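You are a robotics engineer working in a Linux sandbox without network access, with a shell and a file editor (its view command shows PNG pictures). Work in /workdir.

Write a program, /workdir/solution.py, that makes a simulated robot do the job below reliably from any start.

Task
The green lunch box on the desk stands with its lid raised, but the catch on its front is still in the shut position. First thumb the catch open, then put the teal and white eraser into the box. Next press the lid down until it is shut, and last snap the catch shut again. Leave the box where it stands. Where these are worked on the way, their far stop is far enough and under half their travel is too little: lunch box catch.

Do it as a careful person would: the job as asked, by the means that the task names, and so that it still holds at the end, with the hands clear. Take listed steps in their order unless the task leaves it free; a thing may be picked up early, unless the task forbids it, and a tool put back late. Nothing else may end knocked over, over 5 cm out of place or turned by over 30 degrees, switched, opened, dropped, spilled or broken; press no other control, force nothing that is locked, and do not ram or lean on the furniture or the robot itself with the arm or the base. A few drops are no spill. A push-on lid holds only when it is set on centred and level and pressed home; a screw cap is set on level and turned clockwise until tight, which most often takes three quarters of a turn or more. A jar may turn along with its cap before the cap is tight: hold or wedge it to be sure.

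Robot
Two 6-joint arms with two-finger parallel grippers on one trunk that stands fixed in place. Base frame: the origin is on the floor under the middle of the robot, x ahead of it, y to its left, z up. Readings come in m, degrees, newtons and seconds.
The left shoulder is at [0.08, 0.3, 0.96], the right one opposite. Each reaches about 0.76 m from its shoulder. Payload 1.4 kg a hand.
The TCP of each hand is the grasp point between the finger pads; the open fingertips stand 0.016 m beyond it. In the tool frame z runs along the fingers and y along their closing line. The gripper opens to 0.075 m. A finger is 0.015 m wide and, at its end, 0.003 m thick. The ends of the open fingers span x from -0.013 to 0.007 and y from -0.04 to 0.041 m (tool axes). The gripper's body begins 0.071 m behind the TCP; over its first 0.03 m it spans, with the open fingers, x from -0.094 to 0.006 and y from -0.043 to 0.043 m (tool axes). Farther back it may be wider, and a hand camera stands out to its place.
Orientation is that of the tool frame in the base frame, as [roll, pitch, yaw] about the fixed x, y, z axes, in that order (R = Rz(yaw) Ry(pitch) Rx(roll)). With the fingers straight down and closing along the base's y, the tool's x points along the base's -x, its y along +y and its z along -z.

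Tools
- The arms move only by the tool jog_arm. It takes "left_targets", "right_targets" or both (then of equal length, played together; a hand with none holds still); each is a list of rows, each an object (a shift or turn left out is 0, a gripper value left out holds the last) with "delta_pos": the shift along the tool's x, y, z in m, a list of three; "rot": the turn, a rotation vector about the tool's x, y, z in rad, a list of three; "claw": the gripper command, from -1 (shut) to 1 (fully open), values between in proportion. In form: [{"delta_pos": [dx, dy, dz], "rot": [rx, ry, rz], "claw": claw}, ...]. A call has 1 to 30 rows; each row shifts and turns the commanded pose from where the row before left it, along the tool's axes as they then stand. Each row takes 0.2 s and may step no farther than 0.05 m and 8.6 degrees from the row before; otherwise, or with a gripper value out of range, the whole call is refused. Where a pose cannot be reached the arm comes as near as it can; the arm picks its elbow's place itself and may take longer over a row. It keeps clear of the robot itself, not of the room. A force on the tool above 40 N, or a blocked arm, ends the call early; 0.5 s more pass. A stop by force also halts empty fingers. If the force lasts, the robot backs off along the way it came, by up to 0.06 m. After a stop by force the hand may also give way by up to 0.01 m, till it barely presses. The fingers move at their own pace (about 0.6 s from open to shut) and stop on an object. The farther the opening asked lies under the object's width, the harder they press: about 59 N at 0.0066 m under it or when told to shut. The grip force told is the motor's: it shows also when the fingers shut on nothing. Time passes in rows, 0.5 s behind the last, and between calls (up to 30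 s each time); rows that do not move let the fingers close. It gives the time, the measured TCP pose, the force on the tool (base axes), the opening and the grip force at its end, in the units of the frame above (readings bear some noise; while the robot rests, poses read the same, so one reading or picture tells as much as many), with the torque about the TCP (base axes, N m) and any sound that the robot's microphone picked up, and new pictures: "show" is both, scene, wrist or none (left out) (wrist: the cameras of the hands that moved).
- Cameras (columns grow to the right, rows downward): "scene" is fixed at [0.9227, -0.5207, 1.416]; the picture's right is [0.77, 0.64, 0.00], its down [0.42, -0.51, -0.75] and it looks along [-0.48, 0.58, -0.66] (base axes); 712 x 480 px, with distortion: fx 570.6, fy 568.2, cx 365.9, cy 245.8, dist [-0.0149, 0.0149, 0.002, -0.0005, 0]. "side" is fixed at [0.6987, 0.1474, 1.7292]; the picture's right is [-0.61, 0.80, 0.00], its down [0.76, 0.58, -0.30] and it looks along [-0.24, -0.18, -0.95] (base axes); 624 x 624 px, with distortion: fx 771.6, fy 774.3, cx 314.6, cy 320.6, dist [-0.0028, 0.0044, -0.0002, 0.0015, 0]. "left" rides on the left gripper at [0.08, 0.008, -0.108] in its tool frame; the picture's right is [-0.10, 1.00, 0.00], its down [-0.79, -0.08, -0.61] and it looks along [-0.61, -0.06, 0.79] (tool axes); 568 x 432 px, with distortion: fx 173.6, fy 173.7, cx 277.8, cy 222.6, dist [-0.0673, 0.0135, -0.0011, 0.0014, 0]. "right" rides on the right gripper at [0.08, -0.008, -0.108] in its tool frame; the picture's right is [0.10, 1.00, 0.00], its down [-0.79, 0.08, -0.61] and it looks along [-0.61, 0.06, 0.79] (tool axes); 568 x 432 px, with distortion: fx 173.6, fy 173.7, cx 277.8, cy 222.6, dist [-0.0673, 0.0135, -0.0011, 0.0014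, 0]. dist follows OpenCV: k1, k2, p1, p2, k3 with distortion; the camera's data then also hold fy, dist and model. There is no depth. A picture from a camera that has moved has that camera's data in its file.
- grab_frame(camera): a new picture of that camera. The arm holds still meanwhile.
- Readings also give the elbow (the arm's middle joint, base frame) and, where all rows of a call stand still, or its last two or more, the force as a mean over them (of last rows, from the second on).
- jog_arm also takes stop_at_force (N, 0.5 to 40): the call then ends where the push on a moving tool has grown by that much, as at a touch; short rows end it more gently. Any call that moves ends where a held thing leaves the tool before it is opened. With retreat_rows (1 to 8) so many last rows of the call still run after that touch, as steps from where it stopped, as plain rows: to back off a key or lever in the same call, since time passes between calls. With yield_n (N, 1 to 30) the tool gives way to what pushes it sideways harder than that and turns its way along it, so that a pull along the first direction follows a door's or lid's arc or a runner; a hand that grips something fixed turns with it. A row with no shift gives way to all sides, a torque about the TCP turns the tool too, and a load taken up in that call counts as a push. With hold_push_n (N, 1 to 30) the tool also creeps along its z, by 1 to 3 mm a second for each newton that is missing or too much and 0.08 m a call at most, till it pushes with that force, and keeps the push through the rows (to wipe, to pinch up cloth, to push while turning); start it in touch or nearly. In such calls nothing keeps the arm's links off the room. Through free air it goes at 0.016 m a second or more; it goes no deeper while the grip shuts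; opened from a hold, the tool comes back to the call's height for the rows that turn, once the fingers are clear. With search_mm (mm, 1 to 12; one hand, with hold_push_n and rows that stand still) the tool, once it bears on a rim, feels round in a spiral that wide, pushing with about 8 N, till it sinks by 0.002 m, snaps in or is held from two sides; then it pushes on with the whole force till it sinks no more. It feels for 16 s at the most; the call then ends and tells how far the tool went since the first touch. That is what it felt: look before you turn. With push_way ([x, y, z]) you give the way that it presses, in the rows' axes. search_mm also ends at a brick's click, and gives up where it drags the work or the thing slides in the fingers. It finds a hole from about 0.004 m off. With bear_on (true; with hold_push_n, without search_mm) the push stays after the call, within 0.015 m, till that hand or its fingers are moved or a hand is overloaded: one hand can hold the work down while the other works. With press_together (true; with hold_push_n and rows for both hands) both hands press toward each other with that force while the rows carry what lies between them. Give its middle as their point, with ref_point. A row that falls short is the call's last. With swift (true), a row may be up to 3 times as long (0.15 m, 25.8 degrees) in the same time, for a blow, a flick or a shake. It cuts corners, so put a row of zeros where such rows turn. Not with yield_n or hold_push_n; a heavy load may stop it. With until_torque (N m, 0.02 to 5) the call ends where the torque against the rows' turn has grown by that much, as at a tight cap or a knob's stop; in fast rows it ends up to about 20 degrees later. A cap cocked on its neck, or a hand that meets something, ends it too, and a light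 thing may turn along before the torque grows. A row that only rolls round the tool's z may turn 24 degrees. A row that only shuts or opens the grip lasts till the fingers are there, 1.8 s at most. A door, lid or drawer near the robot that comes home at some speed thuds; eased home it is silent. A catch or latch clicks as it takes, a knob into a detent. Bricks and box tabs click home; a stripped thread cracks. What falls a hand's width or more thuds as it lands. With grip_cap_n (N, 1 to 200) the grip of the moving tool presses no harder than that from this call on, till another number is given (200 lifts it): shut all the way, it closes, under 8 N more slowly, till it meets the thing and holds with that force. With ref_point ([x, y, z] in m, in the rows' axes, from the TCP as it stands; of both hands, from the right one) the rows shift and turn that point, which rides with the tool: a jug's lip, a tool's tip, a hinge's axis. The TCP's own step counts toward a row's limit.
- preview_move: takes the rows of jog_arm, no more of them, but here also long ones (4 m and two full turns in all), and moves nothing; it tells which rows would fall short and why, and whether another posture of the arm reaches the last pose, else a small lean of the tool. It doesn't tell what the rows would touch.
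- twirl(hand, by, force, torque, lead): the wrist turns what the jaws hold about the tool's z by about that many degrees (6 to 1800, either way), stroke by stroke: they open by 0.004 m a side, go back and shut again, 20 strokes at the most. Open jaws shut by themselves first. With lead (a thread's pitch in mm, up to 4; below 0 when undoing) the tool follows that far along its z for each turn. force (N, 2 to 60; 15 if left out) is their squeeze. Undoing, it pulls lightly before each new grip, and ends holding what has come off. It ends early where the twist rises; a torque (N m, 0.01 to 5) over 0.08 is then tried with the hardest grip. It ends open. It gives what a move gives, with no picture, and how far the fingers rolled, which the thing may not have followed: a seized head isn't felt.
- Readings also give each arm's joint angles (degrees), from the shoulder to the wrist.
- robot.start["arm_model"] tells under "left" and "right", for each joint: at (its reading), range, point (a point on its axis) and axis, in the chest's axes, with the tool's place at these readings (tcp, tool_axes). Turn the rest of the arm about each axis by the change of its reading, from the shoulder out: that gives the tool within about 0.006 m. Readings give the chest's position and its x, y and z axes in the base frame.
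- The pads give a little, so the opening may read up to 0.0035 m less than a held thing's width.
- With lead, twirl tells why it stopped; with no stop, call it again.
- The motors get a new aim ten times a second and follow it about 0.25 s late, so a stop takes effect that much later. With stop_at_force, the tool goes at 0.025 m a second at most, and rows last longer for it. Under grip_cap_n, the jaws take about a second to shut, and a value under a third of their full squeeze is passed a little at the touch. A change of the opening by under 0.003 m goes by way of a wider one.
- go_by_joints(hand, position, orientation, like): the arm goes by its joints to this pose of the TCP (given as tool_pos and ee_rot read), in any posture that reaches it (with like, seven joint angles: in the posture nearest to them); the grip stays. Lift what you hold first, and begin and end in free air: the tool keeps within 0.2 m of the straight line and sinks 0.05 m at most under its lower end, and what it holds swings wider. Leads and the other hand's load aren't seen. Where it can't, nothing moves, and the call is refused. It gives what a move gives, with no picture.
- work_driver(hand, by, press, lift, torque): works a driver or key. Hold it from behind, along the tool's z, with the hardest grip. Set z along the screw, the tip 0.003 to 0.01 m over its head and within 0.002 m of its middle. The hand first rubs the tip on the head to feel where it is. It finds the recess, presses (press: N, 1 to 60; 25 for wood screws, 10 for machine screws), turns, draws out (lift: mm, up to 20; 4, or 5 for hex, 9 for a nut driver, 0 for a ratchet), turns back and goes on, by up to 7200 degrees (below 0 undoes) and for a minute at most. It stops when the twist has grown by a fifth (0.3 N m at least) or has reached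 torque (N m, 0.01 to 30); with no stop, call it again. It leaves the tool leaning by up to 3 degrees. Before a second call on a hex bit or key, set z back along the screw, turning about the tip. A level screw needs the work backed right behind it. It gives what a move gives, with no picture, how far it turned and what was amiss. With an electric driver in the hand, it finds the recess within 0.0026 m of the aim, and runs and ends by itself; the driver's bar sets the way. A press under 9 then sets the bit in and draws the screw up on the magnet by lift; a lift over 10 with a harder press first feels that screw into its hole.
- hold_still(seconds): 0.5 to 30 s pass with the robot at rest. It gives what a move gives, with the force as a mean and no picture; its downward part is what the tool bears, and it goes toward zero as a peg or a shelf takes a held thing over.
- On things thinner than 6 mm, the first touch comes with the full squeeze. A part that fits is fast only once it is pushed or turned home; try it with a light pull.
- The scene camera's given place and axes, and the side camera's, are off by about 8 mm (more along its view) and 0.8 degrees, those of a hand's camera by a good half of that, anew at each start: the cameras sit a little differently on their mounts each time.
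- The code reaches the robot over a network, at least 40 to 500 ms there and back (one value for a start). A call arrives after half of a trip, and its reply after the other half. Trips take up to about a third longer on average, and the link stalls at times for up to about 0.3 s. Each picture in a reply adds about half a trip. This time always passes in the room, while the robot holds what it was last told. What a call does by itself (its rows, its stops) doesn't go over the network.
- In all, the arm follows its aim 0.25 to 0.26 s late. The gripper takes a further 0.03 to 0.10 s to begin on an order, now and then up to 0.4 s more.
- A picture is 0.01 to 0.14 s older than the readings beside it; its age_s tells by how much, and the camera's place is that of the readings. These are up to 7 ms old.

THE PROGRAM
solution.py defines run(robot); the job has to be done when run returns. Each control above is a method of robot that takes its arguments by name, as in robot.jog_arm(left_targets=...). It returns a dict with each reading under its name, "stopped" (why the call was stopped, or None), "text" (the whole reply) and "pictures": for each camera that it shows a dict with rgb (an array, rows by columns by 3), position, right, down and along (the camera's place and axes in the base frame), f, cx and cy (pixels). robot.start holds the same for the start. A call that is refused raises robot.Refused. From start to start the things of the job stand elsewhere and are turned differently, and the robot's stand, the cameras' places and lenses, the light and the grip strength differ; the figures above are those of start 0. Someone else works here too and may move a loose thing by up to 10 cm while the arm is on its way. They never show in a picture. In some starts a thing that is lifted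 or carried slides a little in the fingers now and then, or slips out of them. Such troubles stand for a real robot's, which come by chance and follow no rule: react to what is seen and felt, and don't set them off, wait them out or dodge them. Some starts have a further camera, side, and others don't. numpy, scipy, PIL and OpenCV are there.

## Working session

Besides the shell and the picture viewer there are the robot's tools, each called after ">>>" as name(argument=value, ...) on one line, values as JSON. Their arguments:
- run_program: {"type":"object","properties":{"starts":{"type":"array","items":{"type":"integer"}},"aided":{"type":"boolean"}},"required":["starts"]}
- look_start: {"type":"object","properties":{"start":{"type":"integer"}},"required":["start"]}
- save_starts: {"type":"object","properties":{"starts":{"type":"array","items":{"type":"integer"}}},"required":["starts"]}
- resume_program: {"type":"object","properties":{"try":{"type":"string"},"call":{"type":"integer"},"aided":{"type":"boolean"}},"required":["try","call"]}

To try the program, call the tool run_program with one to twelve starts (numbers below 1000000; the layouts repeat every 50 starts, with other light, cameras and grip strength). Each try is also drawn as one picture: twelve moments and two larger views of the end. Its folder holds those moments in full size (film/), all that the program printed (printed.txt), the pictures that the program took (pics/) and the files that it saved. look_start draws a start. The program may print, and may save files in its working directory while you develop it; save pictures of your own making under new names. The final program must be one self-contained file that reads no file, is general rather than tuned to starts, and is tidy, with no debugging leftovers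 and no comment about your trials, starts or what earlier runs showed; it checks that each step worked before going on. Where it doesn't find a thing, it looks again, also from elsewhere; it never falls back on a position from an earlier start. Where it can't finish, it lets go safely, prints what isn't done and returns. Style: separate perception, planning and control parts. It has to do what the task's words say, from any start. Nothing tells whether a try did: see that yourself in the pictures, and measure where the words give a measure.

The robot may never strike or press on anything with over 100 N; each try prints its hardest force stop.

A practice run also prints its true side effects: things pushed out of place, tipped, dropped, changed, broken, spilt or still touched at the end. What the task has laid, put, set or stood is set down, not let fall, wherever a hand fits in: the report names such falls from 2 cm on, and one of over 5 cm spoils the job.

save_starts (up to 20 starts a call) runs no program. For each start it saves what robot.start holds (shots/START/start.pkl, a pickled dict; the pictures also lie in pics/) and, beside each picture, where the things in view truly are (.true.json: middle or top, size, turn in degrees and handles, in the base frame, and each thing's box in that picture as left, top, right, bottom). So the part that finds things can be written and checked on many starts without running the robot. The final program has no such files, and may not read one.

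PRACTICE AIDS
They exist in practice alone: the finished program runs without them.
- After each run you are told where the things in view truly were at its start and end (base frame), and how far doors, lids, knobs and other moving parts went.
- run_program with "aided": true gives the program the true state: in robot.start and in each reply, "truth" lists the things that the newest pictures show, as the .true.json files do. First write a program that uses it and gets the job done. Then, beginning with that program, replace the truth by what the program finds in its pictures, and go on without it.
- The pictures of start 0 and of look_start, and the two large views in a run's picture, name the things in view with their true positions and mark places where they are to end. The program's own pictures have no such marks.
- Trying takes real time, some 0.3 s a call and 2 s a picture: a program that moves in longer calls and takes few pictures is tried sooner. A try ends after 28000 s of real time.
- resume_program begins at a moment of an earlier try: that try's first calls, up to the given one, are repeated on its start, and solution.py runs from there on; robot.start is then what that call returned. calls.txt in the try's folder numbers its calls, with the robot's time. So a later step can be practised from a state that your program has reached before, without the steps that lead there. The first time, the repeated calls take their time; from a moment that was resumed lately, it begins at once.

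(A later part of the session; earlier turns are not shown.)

View /workdir/runs/060_start817/film.png

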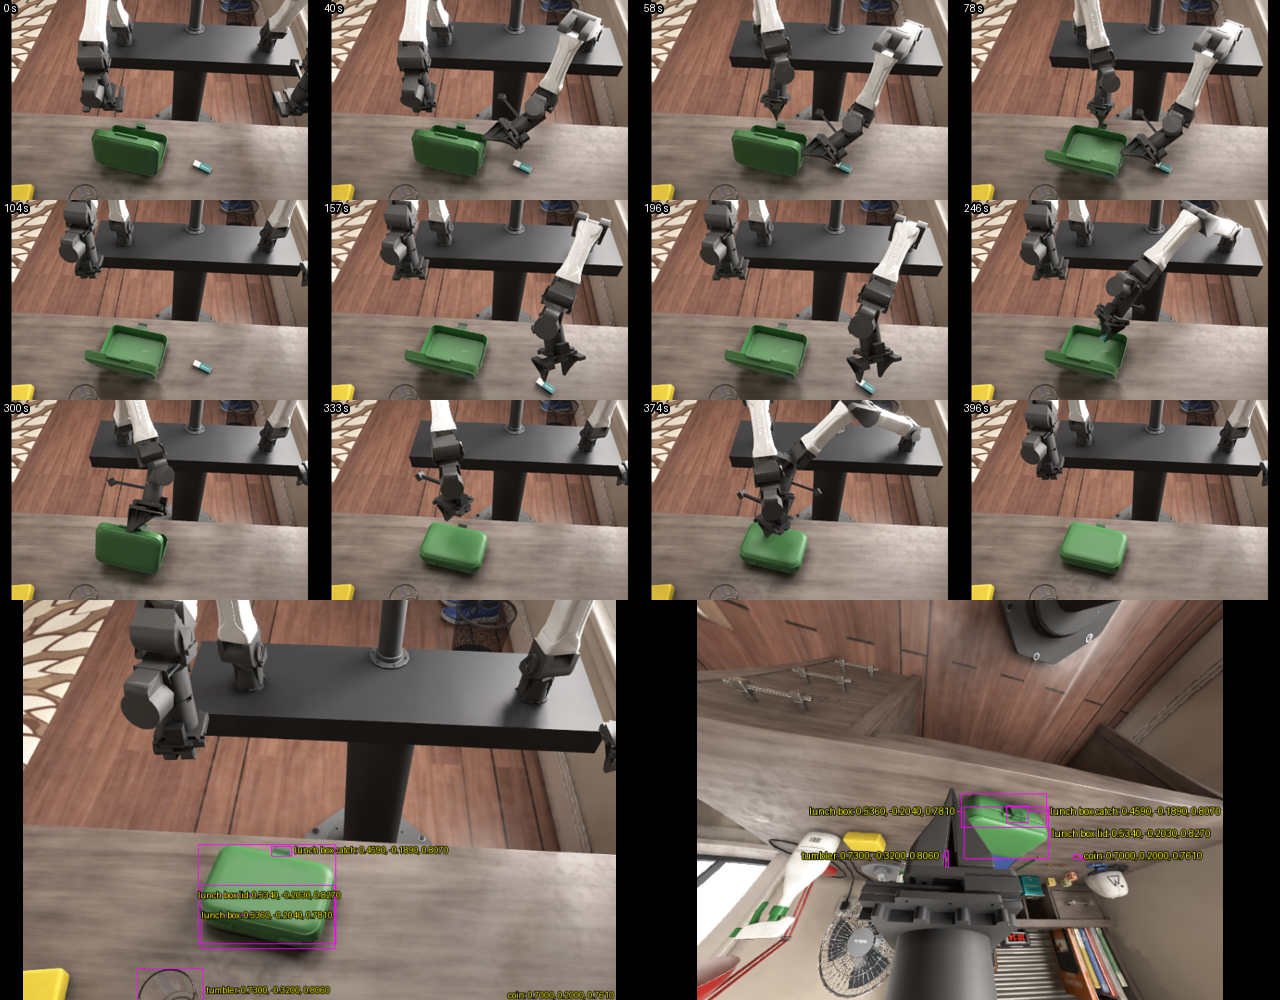

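```bash
cd /workdir && cat src/5_task.py
```

```text
# --------------------------------------------------------------------------------------
# The job
# --------------------------------------------------------------------------------------

class Job:
    """The steps of the job, each of which is checked and begun again if it did not work."""

    GRIP_FORCE = 25
    ATTEMPTS = 6

    def __init__(self, robot):
        self.rig = Rig(robot)
        self.world, self.arms = self.rig.world, self.rig.arms
        self.planner = Planner(self.world)
        self.steps = [("open the catch", self.open_catch),
                      ("put the eraser into the box", self.stow_eraser),
                      ("press the lid shut", self.shut_lid),
                      ("snap the catch shut", self.shut_catch),
                      ("leave the shut box", self.finish)]
        self.attempt = 0
        self.grasp = self.hold = self.closing = None

    def do(self):
        self.rig.calibrate()
        self.find_box()
        while self.steps:
            name, step = self.steps[0]
            for self.attempt in range(self.ATTEMPTS):
                try:
                    if self.attempt:
                        self.withdraw()
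                        self.find_box()
                    step()
                    break
                except Retry as trouble:
                    print(f"Could not yet {name}: {trouble}.")
            else:
                raise GiveUp("every attempt failed")
            self.steps.pop(0)
            self.planner.tried.clear()

    def finish(self):
        """Take the hands away, and see that the box stays shut."""
        if self.hold:
            self.take_turn(self.hold.side)
            self.let_up()
        self.look(*self.arms.values(), fixed=True)
        self.check_lid()

    def abandon(self):
        """Put a held eraser back where it was taken, and take the hands away."""
        self.withdraw()
        if self.carrier:
            arm, eraser = self.carrier, self.world.eraser()
            self.travel(arm, eraser @ self.grasp["above"])
            self.set_down(arm, self.grasp, eraser)
            self.park(arm)

    # Looking

    def all_views(self):
        return [self.rig.view(name) for name in self.rig.cameras + list(SIDES)]

    def find_box(self):
        """Search for the box, if need be with the hands looking from higher up."""
        for posts in ((), (0.24, 25), (0.32, 12)):
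            if posts:
                for arm in self.arms.values():
                    arm.fly([self.planner.rest(arm.side, *posts)])
            if self.world.find_box(self.all_views()):
                return
        raise GiveUp("the lunch box is not to be seen")

    def look(self, *arms, fixed=False, catch=False):
        """Check the box through the arms' cameras, and through the fixed ones if asked."""
        views = [self.rig.view(name)
                 for name in [arm.side for arm in arms] + fixed * self.rig.cameras]
        if not self.world.track_box(views, catch):
            raise Retry("the box is not where it was")
        return views

    def find_eraser(self):
        """Search for the eraser, if need be with a hand going round the box."""
        world = self.world
        if world.find_eraser(self.look(*self.arms.values(), fixed=True)):
            return
        for place in self.planner.SEARCH_PLACES:
            plan = self.planner.lookout(world.box().out(place))
            if plan:
                arm = self.take_turn(plan.side)
                arm.set_opening(FULL_OPENING)
                self.travel(arm, plan["look"])
                if world.find_eraser(self.look(arm, fixed=True)):
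                    return
        raise GiveUp("the eraser is not to be seen")

    def spot_eraser(self, arm, place):
        """Look for the eraser through a hand's camera, at a place first; tells if it is seen."""
        view = self.rig.view(arm.side)
        self.world.track_box([view])
        return self.world.track_eraser(view, place) or self.world.find_eraser([view])

    # Getting about

    @property
    def carrier(self):
        """The arm that has the eraser between its fingers, or None."""
        if self.grasp and self.arms[self.grasp.side].opening > 0.006:
            return self.arms[self.grasp.side]
        return None

    def state_of(self, arm):
        if arm is self.carrier:
            return Stop(opening=arm.opening, load=self.grasp.grip.load())
        return Stop(opening=max(arm.opening, (arm.claw + 1) / 2 * FULL_OPENING))

    def box_axis(self, index):
        return self.world.box().R[:, index]

    def other_arm_spheres(self, arm):
        other = self.arms[other_side(arm.side)]
        return self.planner.arm_spheres(other.side, other.q, self.state_of(other))

    def route_to(self, arm, q):
        return self.planner.route(arm.side, arm.q, q, self.state_of(arm),
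                                  self.other_arm_spheres(arm))

    def travel(self, arm, pose):
        arm.fly(self.route_to(arm, self.world.joints_for(arm.side, pose)))

    def park(self, arm):
        rest = self.planner.rest(arm.side)
        if np.abs(rest - arm.q).max() > 5:
            arm.fly(self.route_to(arm, rest))

    def take_turn(self, side):
        """Park the other arm, and give the one that is to work alone."""
        self.park(self.arms[other_side(side)])
        return self.arms[side]

    def approach(self, plan, name):
        """Take an arm to a stop that lies clear of the box, and put it right by sight."""
        arm, stop = self.arms[plan.side], plan.stops[name]
        self.planner.tried.append(plan)
        if arm is not self.carrier and abs(arm.opening - stop.opening) > 0.003:
            arm.grip(stop.opening)
        standoff = self.planner.standoff(arm.side, stop, self.other_arm_spheres(arm))
        arm.fly(self.route_to(arm, standoff))
        self.look(arm, fixed=True)
        arm.settle(self.world.box() @ stop.pose, 0.003)
        return arm

    def back_off(self, arm):
        """Take a hand away from the box or the desk, if it is close to either."""
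        state, other = self.state_of(arm), self.other_arm_spheres(arm)
        low = arm.tip[2] < self.world.desk + 0.05
        if low or self.planner.clearance(arm.side, arm.q, state) < 0.015:
            self.world.box_touched()
            with contextlib.suppress(Retry):
                arm.ease()
            arm.move([self.planner.way_out(arm.side, arm.q, state, other)])

    def withdraw(self):
        """Take both hands off the things and to their rests, a pressing one last.

        A hand that the other hinders is left until that one has made room.
        """
        pressing, self.hold = self.hold and self.hold.side, None
        for arm in sorted(self.arms.values(), key=lambda arm: arm.side == pressing):
            with contextlib.suppress(Retry):
                self.back_off(arm)
        for arm in sorted(self.arms.values(), key=lambda arm: arm.tip[0]):
            self.park(arm)
            arm.reseat()

    def hold_down(self, plan):
        """Pin the box to the desk with one hand's fingers."""
        arm = self.approach(plan, "above")
        arm.settle(self.world.box() @ plan["near"], 0.003)
        self.look(arm)
        press, self.hold = self.world.box() @ plan["press"], plan
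        arm.move([press], Arm.GENTLE)
        arm.press(press, -plan.force * UP)
        self.world.box_touched()

    def let_up(self):
        plan, self.hold = self.hold, None
        arm = self.arms[plan.side]
        arm.ease()
        arm.move([arm.tool.shifted(0.015 * UP), self.world.box() @ plan["above"]])
        self.world.box_touched()
        self.park(arm)

    # The catch

    def open_catch(self):
        """Pin the box with one hand, and thumb the catch over to its stop with the other."""
        world, far_enough = self.world, 0.7 * CATCH_TRAVEL
        if self.attempt and world.catch > far_enough:
            return
        hold, work = self.planner.best_pair(self.planner.open_box_holds,
                                            self.planner.catch_openings)
        self.hold_down(hold)
        arm = self.approach(work, "above")
        if world.lid < 55:
            raise GiveUp("the lid has come down over the catch")
        arm.settle(world.box() @ work["behind"].shifted(0.012 * UP), 0.003)
        self.look(arm)
        try:
            self.thumb_catch(arm, work)
        except Retry as trouble:
            print(f"Leaving the catch early: {trouble}.")
        # Straight up first: any other way out may hook the catch's lip and drag the box.
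        arm.move([arm.tool.shifted(0.02 * UP), world.box() @ work["above"]])
        world.box_touched()
        self.look(arm, fixed=True, catch=True)
        self.park(arm)
        arm.reseat()
        self.let_up()
        if world.catch < far_enough:
            raise Retry(f"the catch stands at only {world.catch:.0f} degrees")

    def thumb_catch(self, arm, work):
        """Pull at the catch ever harder and, once it gives, lay it on its stop."""
        box = self.world.box()
        arm.settle(box @ work["behind"], step=Arm.GENTLE)
        hook = box @ work["hook"]
        pull = unit(hook.R[:, 0] - 0.5 * self.box_axis(0))
        arm.move([hook], Arm.GENTLE)
        for force in (2.5, 3.5, 4.5, 6.0, 7.5, 9.0):
            arm.press(hook, force * pull, Arm.GENTLE)
            drawn = (hook.out(TIP) - arm.tip) @ self.box_axis(0)
            on_rim = box.into(arm.tip)[2] < RIM + 0.0045
            if drawn > (0.006 if on_rim else 0.012):
                arm.move([box @ work["over"], box @ work["flat"]], Arm.GENTLE)
                arm.press(box @ work["flat"], -1.5 * UP, Arm.GENTLE)
                return

    def reach_under_catch(self, arm, work):
        """Slide the fingertips under the open catch without meeting its lip."""
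        box = self.world.box()
        for dip in (0.0, 0.004, 0.007):
            low, under = (box @ work[name].shifted(-dip * UP) for name in ("low", "under"))
            arm.settle(low, 0.003, Arm.GENTLE)
            arm.learn(arm.move([low.toward(under, 0.4)], Arm.GENTLE))
            arm.move([under], Arm.GENTLE)
            short, _, high = box.into(arm.tip) - work["under"].out(TIP)
            if short > -0.005 and high < 0.008:
                return
        raise Retry("the fingers do not get under the catch")

    def shut_catch(self):
        """Raise the catch and push it home while the other hand keeps the lid pressed."""
        world = self.world
        if not self.hold:
            self.press_lid()
        work = self.closing
        arm = self.approach(work, "before")
        self.look(arm)
        self.reach_under_catch(arm, work)
        self.rig.sounds = ""
        box = world.box()
        home = box @ work["home"]
        arm.learn(arm.move([box @ work["rising"], box @ work["upright"]], 0.004))
        arm.move([home], 0.004)
        for force in (2.0, 3.5, 5.0):
            beyond, _, high = (arm.tip - home.out(TIP)) @ box.R
            if "click" in self.rig.sounds or beyond > 0.005 or high < -0.01:
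                break
            arm.press(home, force * self.box_axis(0), Arm.GENTLE)
        arm.ease()
        arm.move([home.shifted(-0.03 * self.box_axis(0))])
        world.box_touched()
        self.look(*self.arms.values(), fixed=True, catch=True)
        if world.catch > (20 if "click" in self.rig.sounds else 6):
            raise Retry(f"the catch still stands at {world.catch:.0f} degrees")

    # The eraser

    def stow_eraser(self):
        """Carry the eraser into the box, by way of the desk if the grasp has to change."""
        world, put_in_box = self.world, functools.cache(self.planner.put_in_box)
        if not self.carrier:
            self.grasp = None
            self.find_eraser()
        for _ in range(3):
            if not self.carrier:
                if world.in_box(world.eraser().p):
                    self.withdraw()
                    return
                self.pick(put_in_box)
            grip = self.grasp.grip
            plan = put_in_box(grip) or self.planner.put_on_desk(grip, put_in_box)
            if not plan:
                raise Retry("the hand cannot take the eraser to the box")
            arm = self.approach(plan, "above")
            self.set_down(arm, plan, world.box())
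            world.box_touched()
            if not self.spot_eraser(arm, world.box().out(plan["down"].out(TIP))):
                raise Retry("the eraser is not where it was put")
        raise Retry("the eraser is not in the box")

    def pick(self, put_in_box):
        """Take the eraser from where it is last seen, and lift it."""
        for _ in range(4):
            grasp = self.planner.grasp(put_in_box)
            self.planner.tried.append(grasp)
            arm = self.take_turn(grasp.side)
            if self.close_in(arm, grasp):
                break
        else:
            raise Retry("the eraser keeps showing elsewhere")
        down = self.world.eraser() @ grasp["down"]
        self.lower(arm, down, 0.006)
        arm.grip(0.0, self.GRIP_FORCE)
        width = ERASER_LENGTH if grasp.grip.lengthwise else ERASER_WIDTH
        if not 0.008 < arm.opening < width + 0.006:
            arm.grip(grasp.stops["down"].opening)
            raise Retry("the fingers did not get the eraser squarely")
        self.grasp = grasp
        arm.settle(down.shifted(self.planner.CARRY_HEIGHT * UP), 0.005)
        self.check_hold()

    def close_in(self, arm, grasp):
        """Bring the open hand just over the eraser; tells if the grasp still suits it."""
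        world, planned = self.world, self.world.eraser()

        def suits(leeway):
            before = world.eraser()
            if not self.spot_eraser(arm, before.p):
                raise Retry("the eraser is not where it was")
            return (before.gap(world.eraser())[0] < leeway and planned.gap(world.eraser())[1] < 15
                    and self.planner.rate(grasp, world.eraser()))

        arm.set_opening(grasp.stops["above"].opening)
        self.travel(arm, (planned @ grasp["above"]).shifted(0.015 * UP))
        if not suits(0.035):
            return False
        arm.settle((world.eraser() @ grasp["down"]).shifted(0.03 * UP), 0.003)
        return suits(0.015)

    def lower(self, arm, pose, beyond):
        """Take the fingertips down until they, or what they hold, rest at a pose."""
        arm.settle(pose.shifted(0.02 * UP), 0.002)
        arm.move([pose.shifted(-beyond * UP)], Arm.GENTLE)

    def set_down(self, arm, plan, frame):
        """Lower the held eraser until it rests, and only then let go."""
        self.lower(arm, frame @ plan["down"], 0.002)
        self.check_hold()
        arm.grip(plan.stops["down"].opening)
        self.grasp = None
        arm.settle(frame @ plan["above"], 0.005)

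    def check_hold(self):
        if not self.carrier:
            raise Retry("the eraser has slipped out")

    # The lid

    def shut_lid(self):
        """Let the lid down, press it home and keep it pressed for the catch."""
        self.look(*self.arms.values(), fixed=True)
        if self.world.lid > 12:
            self.lower_lid()
        self.press_lid()

    def lower_lid(self):
        """Tip the lid forward with one finger and let it down on the other."""
        world, bite = self.world, 0.004 + 0.002 * self.attempt
        ways = itertools.chain(*(self.planner.lid_closings(side, bite) for side in SIDES))
        plan = next(iter(self.planner.best(ways, world.box())), None)
        if not plan:
            raise Retry("the lid is out of reach")

        def poses(kind):
            return [world.box() @ plan[name] for name in plan.stops if name.startswith(kind)]

        arm = self.approach(plan, "before")
        arm.settle(world.box() @ plan["around"], 0.002)
        self.look(arm)
        arm.move(poses("tip"), Arm.GENTLE)
        world.box_touched()
        self.look(arm, fixed=True)
        if world.lid > 66:
            raise Retry("the lid did not come forward")
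        arm.set_opening(FULL_OPENING)
        arm.move(poses("lower")[:-1], 0.007)
        self.look(arm, fixed=True)
        arm.move(poses("lower")[-1:], Arm.GENTLE)
        out = world.box() @ plan["out"]
        arm.move([out], 0.003)
        arm.move([out.shifted(0.04 * UP - 0.03 * self.box_axis(0))])
        self.look(arm, fixed=True)
        self.park(arm)
        if world.lid > 12:
            raise Retry(f"the lid still stands at {world.lid:.0f} degrees")

    def press_lid(self):
        """Press the lid home and keep it so, in a way that leaves room to shut the catch."""
        hold, self.closing = self.planner.best_pair(self.planner.lid_holds,
                                                    self.planner.catch_closings)
        self.hold_down(hold)
        self.look(self.arms[hold.side], fixed=True)
        self.check_lid()

    def check_lid(self):
        if self.world.lid > 3.5:
            raise Retry(f"the lid still stands at {self.world.lid:.0f} degrees")


def run(robot):
    job = Job(robot)
    try:
        job.do()
    except (Retry, GiveUp, robot.Refused) as reason:
        print(f"Not done: {', '.join(name for name, _ in job.steps)} ({reason}).")
        for _ in range(3):
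            with contextlib.suppress(Retry, GiveUp, robot.Refused):
                job.abandon()
                break
    else:
        print("Done: the eraser is in the lunch box, and lid and catch are shut.")
```

```bash
cd /workdir && cut -c1-170 runs/060_start817/calls.txt | sed -n 55,135p; cat src/4_control.py
```

```text
55 133.5 s jog_arm
56 133.8 s grab_frame
57 146.5 s jog_arm
58 149.2 s hold_still
59 153.6 s jog_arm
60 156.4 s hold_still
61 156.7 s grab_frame
62 164.0 s jog_arm
63 168.3 s jog_arm
64 171.1 s hold_still
65 172.1 s go_by_joints
66 172.4 s grab_frame
67 172.8 s grab_frame
68 173.2 s grab_frame
69 173.6 s grab_frame
70 176.3 s grab_frame
71 176.7 s grab_frame
72 177.2 s grab_frame
73 177.6 s grab_frame
74 196.0 s jog_arm
75 198.8 s hold_still
76 199.1 s grab_frame
77 203.4 s jog_arm
78 206.2 s hold_still
79 206.5 s grab_frame
80 211.5 s jog_arm
81 214.2 s hold_still
82 214.5 s grab_frame
83 219.9 s jog_arm
84 221.1 s jog_arm
85 222.3 s jog_arm
86 223.5 s jog_arm
87 223.8 s grab_frame
88 228.5 s jog_arm
89 231.3 s jog_arm
90 235.1 s jog_arm
91 238.2 s jog_arm
92 239.4 s jog_arm
93 242.6 s jog_arm
94 245.4 s hold_still
95 245.7 s grab_frame
96 246.2 s grab_frame
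97 246.6 s grab_frame
98 249.2 s jog_arm
99 251.4 s jog_arm
100 253.4 s jog_arm
101 255.2 s jog_arm
102 258.4 s jog_arm
103 258.7 s grab_frame
104 267.9 s jog_arm
105 270.7 s hold_still
106 271.0 s grab_frame
107 271.4 s grab_frame
108 271.8 s grab_frame
109 272.2 s grab_frame
110 280.0 s jog_arm
111 282.8 s hold_still
112 283.0 s grab_frame
113 283.5 s grab_frame
114 283.9 s grab_frame
115 286.2 s jog_arm
116 289.0 s jog_arm
117 290.2 s jog_arm
118 291.4 s jog_arm
119 292.6 s jog_arm
120 292.8 s grab_frame
121 300.0 s jog_arm
122 301.6 s jog_arm
123 301.9 s grab_frame
124 302.3 s grab_frame
125 302.7 s grab_frame
126 306.6 s jog_arm
127 306.8 s grab_frame
128 307.2 s grab_frame
129 307.7 s grab_frame
130 309.8 s jog_arm
131 312.8 s jog_arm
132 314.9 s jog_arm
133 315.2 s grab_frame
134 315.6 s grab_frame
135 316.0 s grab_frame
# --------------------------------------------------------------------------------------
# Control
# --------------------------------------------------------------------------------------

class Rig:
    """The link to the robot: makes its calls and keeps the latest readings."""

    def __init__(self, robot):
        self.robot, self.reading, self.sounds = robot, robot.start, ""
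        self.cameras = [name for name in ("scene", "side") if name in robot.start["pictures"]]
        self.world = World({side: Chain(robot.start, side) for side in SIDES})
        self.joints = {side: chain.read_joints(robot.start)
                       for side, chain in self.world.chains.items()}
        self.arms = {side: Arm(self, side) for side in SIDES}

    def call(self, name, **arguments):
        reply = getattr(self.robot, name)(**arguments)
        if "left_tool_pos" in reply:
            self.reading = reply
            for side, chain in self.world.chains.items():
                q = chain.read_joints(reply)
                if np.abs(q - self.joints[side]).max() > 0.1:
                    self.world.arm_moved(side, q - self.joints[side])
                self.joints[side] = q
        self.sounds += str(reply.get("heard", ""))
        return reply

    def view(self, name, reply=None):
        reply = reply or self.call("grab_frame", camera=name)
        openings = {side: arm.opening for side, arm in self.arms.items()}
        return View(name, reply["pictures"][name], dict(self.joints), openings)

    def calibrate(self):
        """Find how the hand cameras sit, by watching the fingers open and shut."""
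        views = {side: [] for side in SIDES}
        for claw in (0.9, 0.35, -0.2, -0.75):
            rows = [dict(claw=claw)] * 3
            reply = self.call("jog_arm", left_targets=rows, right_targets=rows, show="wrist")
            for side in SIDES:
                self.arms[side].claw = claw
                views[side].append(self.view(side, reply))
        for side, chain in self.world.chains.items():
            stated = chain.read_tool(self.reading).inverse() @ views[side][-1].stated
            self.world.mounts[side] = calibrate_mount(views[side], stated)


class Arm:
    """Moves one soft arm to true poses, leading its command by friction and by force."""

    STIFFNESS = np.array([80.0, 80.0, 80.0, 10.0, 10.0, 10.0])
    FRICTION_LAG = np.array([0.18, 0.62, 0.4, 0.33, 0.28, 0.22])
    MOST_BIAS = 0.7
    MOST_LEAD = (0.075, 13.5)
    BRISK, SLOW, GENTLE = 0.03, 0.01, 0.005

    def __init__(self, rig, side):
        self.rig, self.world, self.side = rig, rig.world, side
        self.chain = rig.world.chains[side]
        self.command, self.claw = rig.joints[side], 1.0
        self.bias, self.lag, self.heading = np.zeros(6), self.FRICTION_LAG, np.zeros(6)
        self.adrift = False

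    @property
    def q(self):
        return self.rig.joints[self.side]

    @property
    def opening(self):
        return self.rig.reading[self.side + "_opening"]

    @property
    def tool(self):
        return self.world.tool(self.side, self.q)

    @property
    def tip(self):
        return self.tool.out(TIP)

    def rows(self, start, goal, step):
        """Jog rows along a straight line in joint space, none longer than step."""
        for count in itertools.count(1):
            poses = [self.chain.forward(q) for q in np.linspace(start, goal, count + 1)]
            moves = [a.inverse() @ b for a, b in zip(poses, poses[1:])]
            if all(np.linalg.norm(move.p) <= step
                   and np.linalg.norm(turn_vector(move.R)) <= min(0.13, 6 * step)
                   for move in moves):
                return [dict(delta_pos=move.p.tolist(), rot=turn_vector(move.R).tolist(),
                             claw=self.claw) for move in moves]

    def send(self, commands, step, **options):
        """Play joint commands; a stop or a row out of reach ends the attempt."""
        rows = []
        for command in commands:
            command = np.clip(command, self.chain.limits[:, 0] + 2, self.chain.limits[:, 1] - 2)
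            rows += self.rows(self.command, command, step)
            self.command = command
        for first in range(0, len(rows), 30):
            reply = self.rig.call("jog_arm", **{self.side + "_targets": rows[first:first + 30]},
                                  **options)
            if reply["stopped"] or "out of reach" in reply["text"]:
                self.command, self.adrift = self.q, True
                raise Retry(reply["stopped"] or f"the {self.side} arm fell short of its way")

    def reseat(self):
        """After a stop the commanded pose is unsure; in free air, set it anew."""
        if self.adrift:
            pose = self.chain.forward(self.q)
            angles = Rotation.from_matrix(pose.R).as_euler("xyz", degrees=True)
            self.rig.call("go_by_joints", hand=self.side, position=pose.p.tolist(),
                          orientation=angles.tolist(),
                          like=list(self.rig.reading[self.side + "_joint angles"]))
            self.command, self.bias, self.adrift = self.chain.inverse(pose), np.zeros(6), False

    def follow(self, path, step):
        """Go through joint readings; gives what the joints fall short of the last.

        Each leg first takes up the friction, so that all joints set off together.
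        """
        commands, q, lead = [], self.q, None
        for goal in path:
            heading = np.sign(goal - q) * (np.abs(goal - q) > 0.08)
            if lead is None or np.any(heading != self.heading):
                self.heading, lead = heading, self.bias + heading * self.lag
                commands.append(q + lead)
            commands.append(goal + lead)
            q = goal
        self.send(commands, step)
        return q - self.q

    def learn(self, shortfall, share=1.0):
        """Lead later commands by what a move in free air fell short."""
        shortfall = share * np.clip(shortfall, -1, 1)
        self.bias = np.clip(self.bias + 0.7 * shortfall, -self.MOST_BIAS, self.MOST_BIAS)
        self.lag = np.clip(self.lag + 0.3 * shortfall * self.heading,
                           0.3 * self.FRICTION_LAG, 1.6 * self.FRICTION_LAG)

    def fly(self, path):
        """Go briskly through free air, and let the soft arm come to rest."""
        self.bias = self.bias / 2
        self.learn(self.follow(path, self.BRISK), 0.5)
        self.rig.call("hold_still", seconds=2.0)

    def move(self, poses, step=SLOW):
        """Go through true poses along straight lines; gives the joints' shortfall."""
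        path, start = [], self.tool
        for pose in poses:
            count = 1 + int(start.gap(pose)[0] / 0.025)
            path += [self.world.joints_for(self.side, start.toward(pose, (k + 1) / count))
                     for k in range(count)]
            start = pose
        return self.follow(path, step)

    def settle(self, pose, tolerance=0.0015, step=SLOW):
        """Move to a true pose in free air and take out what friction leaves of the way."""
        for _ in range(4):
            if np.linalg.norm(pose.out(TIP) - self.tip) < tolerance:
                break
            self.learn(self.move([pose], step))

    def press(self, pose, force, step=SLOW):
        """Lean on what the fingertips meet at a true pose, with up to a force in base axes.

        The command's lead is bounded, or the robot would take the arm for blocked.
        """
        q = self.world.joints_for(self.side, pose)
        command = q + self.bias + np.degrees(self.chain.tip_levers(q) @ force / self.STIFFNESS)
        lead = self.chain.forward(self.q).gap(self.chain.forward(command))
        excess = max(1.0, *np.divide(lead, self.MOST_LEAD))
        self.send([self.q + (command - self.q) / excess], step)

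    def ease(self):
        """Take away the push while the hand stays where it is."""
        self.send([self.q + self.bias], self.SLOW)

    def set_opening(self, opening):
        """Ask for an opening, which the fingers take on during the next move."""
        self.claw = float(np.clip(2 * opening / FULL_OPENING - 1, -1, 1))

    def grip(self, opening, force=200):
        self.set_opening(opening)
        rows = [dict(claw=self.claw)] * 4
        self.rig.call("jog_arm", **{self.side + "_targets": rows}, grip_cap_n=force)
```

```bash
cd /workdir && cat src/3_planning.py
```

```text
# --------------------------------------------------------------------------------------
# Planning
# --------------------------------------------------------------------------------------

def wall_distance(points, low, high, inset):
    """Distance to the thin, round-cornered wall of the box or the lid."""
    corner = np.abs(points[:, :2]) - (0.044, 0.080)
    outward = (np.linalg.norm(np.maximum(corner, 0), axis=1)
               + np.minimum(corner.max(1), 0) - 0.025)
    share = np.clip((points[:, 2] - low) / (high - low), 0, 1)
    across = np.abs(outward + inset[0] + share * (inset[1] - inset[0])) - 0.0015
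    beyond = np.maximum(low - points[:, 2], points[:, 2] - high)
    return np.hypot(np.maximum(across, 0), np.maximum(beyond, 0))


def block_distance(points, low, high):
    return np.linalg.norm(points - np.clip(points, low, high), axis=1)


def separation(first, second):
    """Least room between two sets of spheres."""
    return (cdist(first[:, :3], second[:, :3]) - first[:, 3:] - second[:, 3]).min()


def resting(point, R, opening=0.0):
    """The pose with axes R whose lower fingertip rests on a level face at a point."""
    height = 0.001 + 0.005 * abs(R[2, 0]) + (0.002 + opening / 2) * abs(R[2, 1])
    return Pose.putting(TIP, point + height * UP, R)


def outward_sign(side):
    return 1 if side == "left" else -1


def other_side(side):
    return SIDES[side == "left"]


class Stop:
    """A tool pose to be passed, with the state of the hand and the lid at that moment.

    The first `touching` metres of the fingers are meant to meet the box.
    """

    def __init__(self, pose=None, opening=0.0, touching=0.0, lid=None, load=np.zeros((0, 4))):
        self.pose, self.opening, self.touching = pose, opening, touching
        self.lid, self.load = lid, load


class Plan:
    """Named stops of one arm in the frame of a thing, their cost, and how hard to press."""

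    def __init__(self, side, cost, grip=None, force=0.0, **stops):
        self.side, self.cost, self.grip, self.stops = side, cost, grip, stops
        self.force, self.joints = force, None

    def __getitem__(self, name):
        return self.stops[name].pose


class Grip(NamedTuple):
    """How a hand holds the eraser: its tilt when that lies level, and across which side."""

    side: str
    tilt: float
    lengthwise: bool

    def load(self):
        """Spheres of the eraser in the tool frame once the fingers have squared it."""
        level = aim(0, self.tilt)
        half = 0.022 * level[1 if self.lengthwise else 0]
        middle = TIP + 0.002 * level[2]
        return np.c_[np.linspace(middle - half, middle + half, 5), np.full(5, 0.012)]

    def release_opening(self):
        return FULL_OPENING if self.lengthwise else ERASER_WIDTH + 0.016


class Planner:
    """Chooses postures and routes that the arms reach and that keep them clear."""

    HOOK = millimetres(-70.5, 0, 59.4)
    LID_RIM = millimetres(-69.7, 0, 45.2)
    LID_BACK = millimetres((-75.3, 0, 52.2), (-66.8, 0, 68.2), (-59.1, 0, 73.8))
    SEARCH_PLACES = millimetres((0, 0, 0), (-30, 190, 0), (90, 200, 0), (-30, 330, 0),
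                                (-140, 60, 0), (-140, -60, 0), (-30, -190, 0))
    FLOOR_FORCE, RIM_FORCE, LID_FORCE = 8.0, 5.2, 12.0
    TIPPING_GAP = 0.05
    CARRY_HEIGHT = 0.062
    LEAST_SPARE = np.array([6, 6, 22, 6, 15, 6])
    EASY_SPARE = np.array([20, 20, 50, 20, 35, 20])

    def __init__(self, world):
        self.world, self.tried = world, []

    def arm_spheres(self, side, q, stop):
        hand = np.vstack(finger_spheres(stop.opening) + [HAND_BODY, stop.load])
        return np.vstack([placed(self.world.tool(side, q), hand)]
                         + self.world.chains[side].link_spheres(q))

    def beam_clearance(self, side, q):
        """Room to the zone round the robot's beam that it will not let a hand enter.

        The robot goes by its own readings there, so this room is surer and counts double.
        """
        hand = self.world.chains[side].forward(q).out(HAND_BODY[:, :3])
        return 2 * (block_distance(hand, *BEAM_ZONE).min() - 0.002)

    def clearance(self, side, q, stop, other=None):
        """Least room between an arm and the desk, the box, the beam and the other arm."""
        world = self.world
        spheres, tool = self.arm_spheres(side, q, stop), world.tool(side, q)
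        behind_tip = np.maximum(TIP[2] - tool.into(spheres[:, :3])[:, 2], 0)
        local, radii = world.box().into(spheres[:, :3]), spheres[:, 3]
        in_lid = lid_pose(world.lid if stop.lid is None else stop.lid).into(local)
        in_catch = catch_pose(world.catch).into(local)
        box = np.min([wall_distance(local, 0.0, RIM, (0.0085, 0.0015)),
                      wall_distance(in_lid, 0.045, LID_TOP, (0.0015, 0.005)),
                      block_distance(in_lid, (-0.062, -0.096, 0.071), (0.06, 0.096, LID_TOP)),
                      block_distance(in_lid, LID_PARTS[1][0], LID_PARTS[1][-1]),
                      block_distance(in_catch, CATCH_PARTS[0][0], CATCH_PARTS[0][-1]),
                      block_distance(in_catch, CATCH_PARTS[1][0], CATCH_PARTS[1][-1])], axis=0)
        room = min((box - radii)[behind_tip >= stop.touching].min(),
                   (local[:, 2] - radii)[behind_tip > 0.05].min(), self.beam_clearance(side, q))
        return room if other is None else min(room, separation(spheres, other) - 0.01)

    def rate(self, plan, frame, alone=True):
        """Solve a plan's stops; add to its cost for strain, tight places and earlier failure.

        An arm that works alone has the other, which waits at its rest, to keep clear of.
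        """
        stops, plan.joints, spare = list(plan.stops.values()), [], np.inf
        for stop in stops:
            plan.joints.append(self.world.joints_for(plan.side, frame @ stop.pose))
            spare = np.minimum(spare, self.world.chains[plan.side].spare(plan.joints[-1]))
            if np.any(spare < self.LEAST_SPARE):
                return False
        checks = list(zip(plan.joints, stops))[::-1]
        for a, b, first, second in zip(plan.joints, plan.joints[1:], stops, stops[1:]):
            count = 1 + int(np.linalg.norm(second.pose.p - first.pose.p) / 0.022)
            stop = max(first, second, key=lambda stop: stop.touching)
            checks += [(a + (b - a) * k / count, stop) for k in range(1, count)]
        room, idle = np.inf, other_side(plan.side)
        waiting = self.arm_spheres(idle, self.rest(idle), Stop()) if alone else None
        for q, stop in checks:
            room = min(room, self.clearance(plan.side, q, stop, waiting))
            if room < 0.002:
                return False
        plan.cost += np.sum((np.maximum(self.EASY_SPARE - spare, 0) / 15) ** 2)
        plan.cost += (max(0.016 - room, 0) / 0.006) ** 2
        plan.cost += sum(np.abs(plan.joints[-1] - other.joints[-1]).max() < 6
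                         for other in self.tried if other.side == plan.side)
        return True

    def best(self, plans, frame, count=1, alone=True):
        """The cheapest feasible plans."""
        chosen = []
        for plan in sorted(plans, key=lambda plan: plan.cost):
            if len(chosen) >= count and plan.cost >= chosen[-1].cost:
                break
            if self.rate(plan, frame, alone):
                chosen = sorted(chosen + [plan], key=lambda plan: plan.cost)[:count]
        return chosen

    def best_pair(self, holds, works):
        """The cheapest plans to hold and to work that keep out of each other's way."""
        box, working = self.world.box(), {}
        for side in SIDES:
            working[side] = [
                (plan, np.vstack([self.arm_spheres(side, q, Stop()) for q in plan.joints[::2]]))
                for plan in self.best(works(side), box, count=20, alone=False)]
        least, chosen = np.inf, None
        for hold in sorted(itertools.chain(*map(holds, SIDES)), key=lambda plan: plan.cost):
            partners = working[other_side(hold.side)]
            if partners and hold.cost + partners[0][0].cost < least and self.rate(hold, box):
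                spheres = self.arm_spheres(hold.side, hold.joints[-1], Stop())
                for work, swept in partners:
                    if hold.cost + work.cost >= least:
                        break
                    room = separation(spheres, swept)
                    cost = hold.cost + work.cost + (max(0.035 - room, 0) / 0.01) ** 2
                    if room > 0.01 and cost < least:
                        least, chosen = cost, (hold, work)
        if chosen is None:
            raise Retry("the two hands cannot both reach the box")
        return chosen

    def bearing(self, side, point):
        """The heading, in the box frame, along which an arm reaches a point of that frame."""
        world = self.world
        return world.chains[side].azimuth(world.box().out(point)) - world.box_yaw

    def presses(self, side, places, height, force):
        """Ways to bear down with the shut fingertips on a level face of the box."""
        sign, on_lid = outward_sign(side), height > RIM
        for x, y in places:
            point = np.array([x, sign * y, height])
            bearing = self.bearing(side, point)
            for swing, tilt, roll in itertools.product((-15, 0, 15, 30), range(20, 71, 10),
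                                                       (0, -45, 45, -90, 90)):
                R = aim(bearing - sign * swing, tilt, roll)
                press, lid = resting(point, R), 0.0 if on_lid else None
                rise = (max(RIM - height, 0) + 0.03) * UP - 0.025 * R[:, 2]
                cost = (swing / 25) ** 2 + (tilt / 40) ** 2 + (roll / 120) ** 2 + (y / 0.08) ** 2
                yield Plan(side, cost, force=force, above=Stop(press.shifted(rise), lid=lid),
                           near=Stop(press.shifted(0.015 * UP), lid=lid),
                           press=Stop(press, touching=0.035 * on_lid, lid=lid))

    def rim_presses(self, side):
        """Ways to lay the shut fingers flat across the rim of the side wall."""
        sign, underside = outward_sign(side), millimetres(4, 0, -6)
        for x, swing, tilt, roll in itertools.product((-0.025, -0.01), (-30, -15, 0, 15),
                                                      (60, 66, 72, 76), (-90, 90)):
            point = np.array([x, sign * 0.1035, RIM + 0.005])
            R = aim(self.bearing(side, point) - sign * swing, tilt, roll)
            press = Pose.putting(underside, point, R)
            cost = 3 + (swing / 25) ** 2 + ((tilt - 70) / 10) ** 2 + (x / 0.03) ** 2
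            yield Plan(side, cost, force=self.RIM_FORCE, above=Stop(press.shifted(0.04 * UP)),
                       near=Stop(press.shifted(0.02 * UP)), press=Stop(press, touching=0.06))

    def open_box_holds(self, side):
        places = itertools.product((-0.025, -0.01, 0.01), (0.025, 0.045, 0.065))
        return itertools.chain(self.presses(side, places, FLOOR, self.FLOOR_FORCE),
                               self.rim_presses(side))

    def lid_holds(self, side):
        places = [*itertools.product((-0.035, -0.015), (0.03, 0.06)), (-0.042, 0.075)]
        return self.presses(side, places, LID_TOP, self.LID_FORCE)

    def catch_openings(self, side):
        """Ways to hook the shut fingers behind the catch and lay it over.

        The fingers lean so that their pull also bears the box down on the desk.
        """
        plate = catch_pose(CATCH_TRAVEL).out(millimetres(-76, 0, 51))
        for heading, tilt in itertools.product(range(-40, 41, 10), range(35, 61, 5)):
            R = aim(heading, tilt)
            hook = Pose.putting(millimetres(6, 0, 2), self.HOOK, R)
            flat = Pose.putting(TIP, plate, R)
            cost = (heading / 18) ** 2 + ((tilt - 45) / 12) ** 2
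            yield Plan(side, cost,
                       above=Stop(hook.shifted(millimetres(0, 0, 45))),
                       behind=Stop(hook.shifted(millimetres(7, 0, 4)), touching=0.04),
                       hook=Stop(hook, touching=0.04),
                       over=Stop(flat.shifted(millimetres(0, 0, 16)), touching=0.06),
                       flat=Stop(flat, touching=0.06))

    def catch_closings(self, side):
        """Ways to wedge the shut fingers under the catch, raise it and push it home.

        Steep fingers need less room, but get less far under the lip and partly drag it up.
        """
        for heading, tilt, roll in itertools.product(range(-30, 31, 10), range(20, 61, 5),
                                                     (-90, 90)):
            R, steep = aim(heading, tilt, roll), max(50 - tilt, 0) / 30
            if abs(heading) <= tilt - 10:
                path = dict(before=(-130 + 10 * steep, 26 + 6 * steep), low=(-118 + 4 * steep, 11),
                            under=(-95 - 6 * steep, 11), rising=(-96, 30), upright=(-91, 43),
                            home=(-80 - 5 * steep, 50))
                yield Plan(side, (heading / 15) ** 2 + ((tilt - 52) / 12) ** 2, **{
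                    name: Stop(Pose.putting(TIP, millimetres(x, 0, z), R), touching=0.05, lid=0.0)
                    for name, (x, z) in path.items()})

    def behind_lid(self, R, angle, corner, gap):
        """The pose whose upper finger passes by a gap over a corner of the lid's front."""
        along, upper = R[:, 2], R[:, 1] * np.sign(R[2, 1])
        point = lid_pose(angle).out(self.LID_BACK[corner])
        return Pose.putting(TIP, point + 0.017 * along + (gap - self.TIPPING_GAP / 2) * upper, R)

    def under_lid(self, R, angle, depth):
        """The pose whose lower finger carries the lid's rim, so far behind its tip."""
        along, upper = R[:, 2], R[:, 1] * np.sign(R[2, 1])
        rim = lid_pose(angle).out(self.LID_RIM)
        return Pose.putting(TIP, rim + depth * along + FULL_OPENING / 2 * upper, R)

    def lid_closings(self, side, bite):
        """Ways to straddle the lid's edge, tip it forward and lower it on one finger."""
        start, gap = self.world.lid, self.TIPPING_GAP
        for heading, first, last, roll in itertools.product(
                range(-30, 31, 10), range(30, 81, 5), (50, 58, 66), (-90, 90)):
            def axes(angle):
                return aim(heading, np.interp(angle, (10, start), (last, first)), roll)

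            R = axes(start)
            corner = np.argmax(lid_pose(start).out(self.LID_BACK) @ (R[:, 1] * np.sign(R[2, 1])))
            around = self.behind_lid(R, start, corner, 0.012)
            stops = dict(before=Stop(around.shifted(-0.07 * R[:, 2]), gap),
                         around=Stop(around, gap))
            for angle in np.arange(start, 52, -7):
                pose = self.behind_lid(axes(angle), angle, corner, -bite)
                stops[f"tip {angle:.0f}"] = Stop(pose, gap, 0.085, angle)
            for angle, depth in ((32, 20), (22, 17), (12, 14), (6, 11)):
                pose = self.under_lid(axes(angle), angle, depth / 1000)
                stops[f"lower {angle}"] = Stop(pose, FULL_OPENING, 0.085, angle)
            stops["out"] = Stop(pose.shifted(millimetres(-25, 0, 5)), FULL_OPENING, 0.085, 0.0)
            cost = (heading / 10) ** 2 + ((first - 40) / 15) ** 2 + ((last - 56) / 12) ** 2
            yield Plan(side, cost, **stops)

    def grasps(self, eraser):
        """Ways to take the eraser across its width or its length, in its own frame."""
        yaw = np.degrees(np.arctan2(eraser.R[1, 0], eraser.R[0, 0]))
        for side, swing, tilt in itertools.product(SIDES, range(-70, 71, 5), range(0, 71, 5)):
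            heading = self.world.chains[side].azimuth(eraser.p) - yaw + swing
            skew = abs((heading + 90) % 180 - 90)
            lengthwise = skew > 45
            skew = 90 - skew if lengthwise else skew
            if skew <= (8 if lengthwise else 40):
                opening = FULL_OPENING if lengthwise else 0.045 + 0.0005 * skew
                past_middle = 0.004 * np.sin(np.radians(tilt)) * about_z(heading)[:, 0]
                pose = resting(past_middle, aim(heading, tilt))
                cost = ((skew / 12) ** 2 + (swing / 40) ** 2 + ((tilt - 20) / 25) ** 2
                        + 3 * lengthwise)
                yield Plan(side, cost, Grip(side, tilt, lengthwise),
                           above=Stop(pose.shifted(self.CARRY_HEIGHT * UP), opening),
                           down=Stop(pose, opening))

    def puts(self, grip, places, leans):
        """Ways to set the held eraser down at places of the box frame."""
        load, opening = grip.load(), grip.release_opening()
        for point, cost in places:
            bearing = self.bearing(grip.side, point)
            for swing, (pitch, roll) in itertools.product((-30, -15, 0, 15, 30), leans):
                R = aim(bearing + swing, grip.tilt + pitch, roll)
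                pose = resting(point + 0.0004 * abs(pitch) * UP, R, opening)
                awkward = (swing / 40) ** 2 + (pitch / 8) ** 2 + (roll / 12) ** 2
                yield Plan(grip.side, cost + awkward, grip,
                           above=Stop(pose.shifted(self.CARRY_HEIGHT * UP), opening, load=load),
                           down=Stop(pose, opening, load=load))

    def put_in_box(self, grip):
        """The best way to set the held eraser on the floor of the box, or None."""
        places = [(np.array([x, y, FLOOR]), (x / 0.04) ** 2 + (y / 0.1) ** 2)
                  for x in (-0.02, 0.0, 0.018) for y in (-0.04, -0.02, 0.0, 0.02, 0.04, 0.055)]
        leans = [(pitch, 0) for pitch in (-20, -10, 0, 5, 10, 20)]
        return next(iter(self.best(self.puts(grip, places, leans), self.world.box())), None)

    def transfer(self, eraser, put_in_box):
        """The cheapest grasp that has a put to follow, with their cost, or None."""
        least, chosen = np.inf, None
        for grasp in sorted(self.grasps(eraser), key=lambda plan: plan.cost):
            if grasp.cost < least and self.rate(grasp, eraser) and grasp.cost < least:
                put = put_in_box(grasp.grip)
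                if put and grasp.cost + put.cost < least:
                    least, chosen = grasp.cost + put.cost, grasp
        return chosen and (least, chosen)

    def put_on_desk(self, grip, put_in_box):
        """The best way to leave the eraser beside the box for a better grasp, or None."""
        box, options = self.world.box(), []
        places = [(box.into(box.p + (x, outward_sign(grip.side) * y, 0)), 0.0)
                  for x in (-0.025, 0.0) for y in (0.18, 0.22)]
        for put in self.best(self.puts(grip, places, [(0, 0)]), box, count=20):
            tool = box @ put["down"]
            yaw = np.degrees(np.arctan2(tool.R[1, 1], tool.R[0, 1])) + 90 * (not grip.lengthwise)
            lying = Pose([*tool.out(TIP)[:2], self.world.desk], about_z(yaw))
            onward = self.transfer(lying, put_in_box)
            if onward:
                put.cost += onward[0]
                options.append(put)
        return min(options, key=lambda put: put.cost, default=None)

    def grasp(self, put_in_box):
        """The best grasp of the eraser, if need be one for setting it down on the way."""
        eraser = self.world.eraser()
        direct = self.transfer(eraser, put_in_box)
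        if direct:
            return direct[1]
        for grasp in self.best(self.grasps(eraser), eraser, count=4):
            if self.put_on_desk(grasp.grip, put_in_box):
                return grasp
        raise Retry("the eraser is out of reach")

    def detours(self, side, start, goal):
        """Lists of poses that an arm may go by, the least roundabout first."""
        world = self.world
        first, last = world.tool(side, start), world.tool(side, goal)
        middle = Pose((first.p + last.p) / 2, world.tool(side, (start + goal) / 2).R)
        ways = np.array([UP, -world.box().R[:, 0], [0, outward_sign(side), 0]])
        amounts = itertools.product((0, 0.02, 0.045, 0.08, 0.14), (0, 0.05, 0.1),
                                    (0, 0.07, 0.16, 0.24))
        for shift in sorted(np.array(list(amounts)) @ ways, key=np.linalg.norm):
            ends = [first.shifted(shift), last.shifted(shift)]
            for detour in ([middle.shifted(shift)], ends[:1], ends[1:], ends):
                yield detour, np.linalg.norm(shift)

    def route(self, side, start, goal, stop, other):
        """Joint waypoints from start to goal that keep clear, by a detour if need be."""
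        world, direct = self.world, [] if len(stop.load) else [([], 0.0)]
        wanted = min(0.013 if len(stop.load) else 0.025,
                     *(self.clearance(side, q, stop, other) - 0.002 for q in (start, goal)))
        lowest = min(world.tool(side, q).p[2] for q in (start, goal)) - 0.01
        best_room, best_path = min(wanted - 0.005, 0.0), None
        for detour, size in itertools.chain(direct, self.detours(side, start, goal)):
            path = [start] + [world.joints_for(side, pose) for pose in detour] + [goal]
            if any(np.any(world.chains[side].spare(q) < self.LEAST_SPARE) for q in path[1:-1]):
                continue
            room = np.inf
            for q in np.vstack([np.linspace(a, b, 2 + int(np.abs(b - a).max() / 2.5))
                                for a, b in zip(path, path[1:])]):
                room = min(room, self.clearance(side, q, stop, other),
                           wanted + world.tool(side, q).p[2] - lowest)
                if room <= best_room:
                    break
            if room > best_room:
                best_room, best_path = room, path[1:]
            if best_path and best_room >= wanted - 2 * size * abs(wanted):
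                break
        if best_path is None:
            raise Retry(f"the {side} arm finds no clear route")
        return best_path

    def standoff(self, side, stop, other):
        """The joint angles a little short of a stop, where the arm's error does no harm."""
        box = self.world.box()
        options = [self.world.joints_for(side, box @ stop.pose.shifted(millimetres(x, 0, z)))
                   for x, z in ((-12, 12), (-6, 14), (0, 17))]
        return max(options, key=lambda q: min(self.clearance(side, q, stop, other), 0.02))

    def way_out(self, side, q, stop, other):
        """The end of a straight move that takes a hand away from whatever is near it."""
        world, tool = self.world, self.world.tool(side, q)
        back = -world.box().R[:, 0]

        def room(shift):
            path = [world.joints_for(side, tool.shifted(share * shift))
                    for share in np.linspace(0.15, 1, 7)]
            if world.chains[side].spare(path[-1]).min() < 3:
                return -np.inf
            rooms = [self.clearance(side, q, stop, other) for q in path]
            return min(rooms) + 0.2 * min(rooms[-1], 0.03)

        shifts = [0.065 * UP, 0.065 * UP + 0.02 * back, -0.08 * tool.R[:, 2],
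                  0.04 * UP + 0.05 * back, 0.01 * UP + 0.06 * back, 0.01 * UP + 0.035 * back]
        return tool.shifted(max(shifts, key=room))

    def rest(self, side, height=0.17, inward=5):
        """The joint angles at which an arm waits, clear of the work."""
        sign = outward_sign(side)
        pose = Pose([0.33, sign * 0.36, self.world.desk + height], aim(-sign * inward, 10))
        return self.world.joints_for(side, pose)

    def lookout(self, point):
        """A pose of either hand from which its camera sees a point of the desk, or None."""
        plans = []
        for side, swing, tilt, beyond, height in itertools.product(
                SIDES, (0, -25, 25), (10, 20, 30, 40), (0.0, -0.04, -0.08), (0.1, 0.15)):
            heading = self.world.chains[side].azimuth(point) + swing
            tip = point + height * UP + beyond * about_z(heading)[:, 0]
            cost = (swing / 25) ** 2 + (tilt / 25) ** 2 + (beyond / 0.06) ** 2 + 10 * height
            pose = Pose.putting(TIP, tip, aim(heading, tilt))
            plans.append(Plan(side, cost, look=Stop(pose, FULL_OPENING)))
        return next(iter(self.best(plans, Pose(np.zeros(3), np.eye(3)))), None)
```

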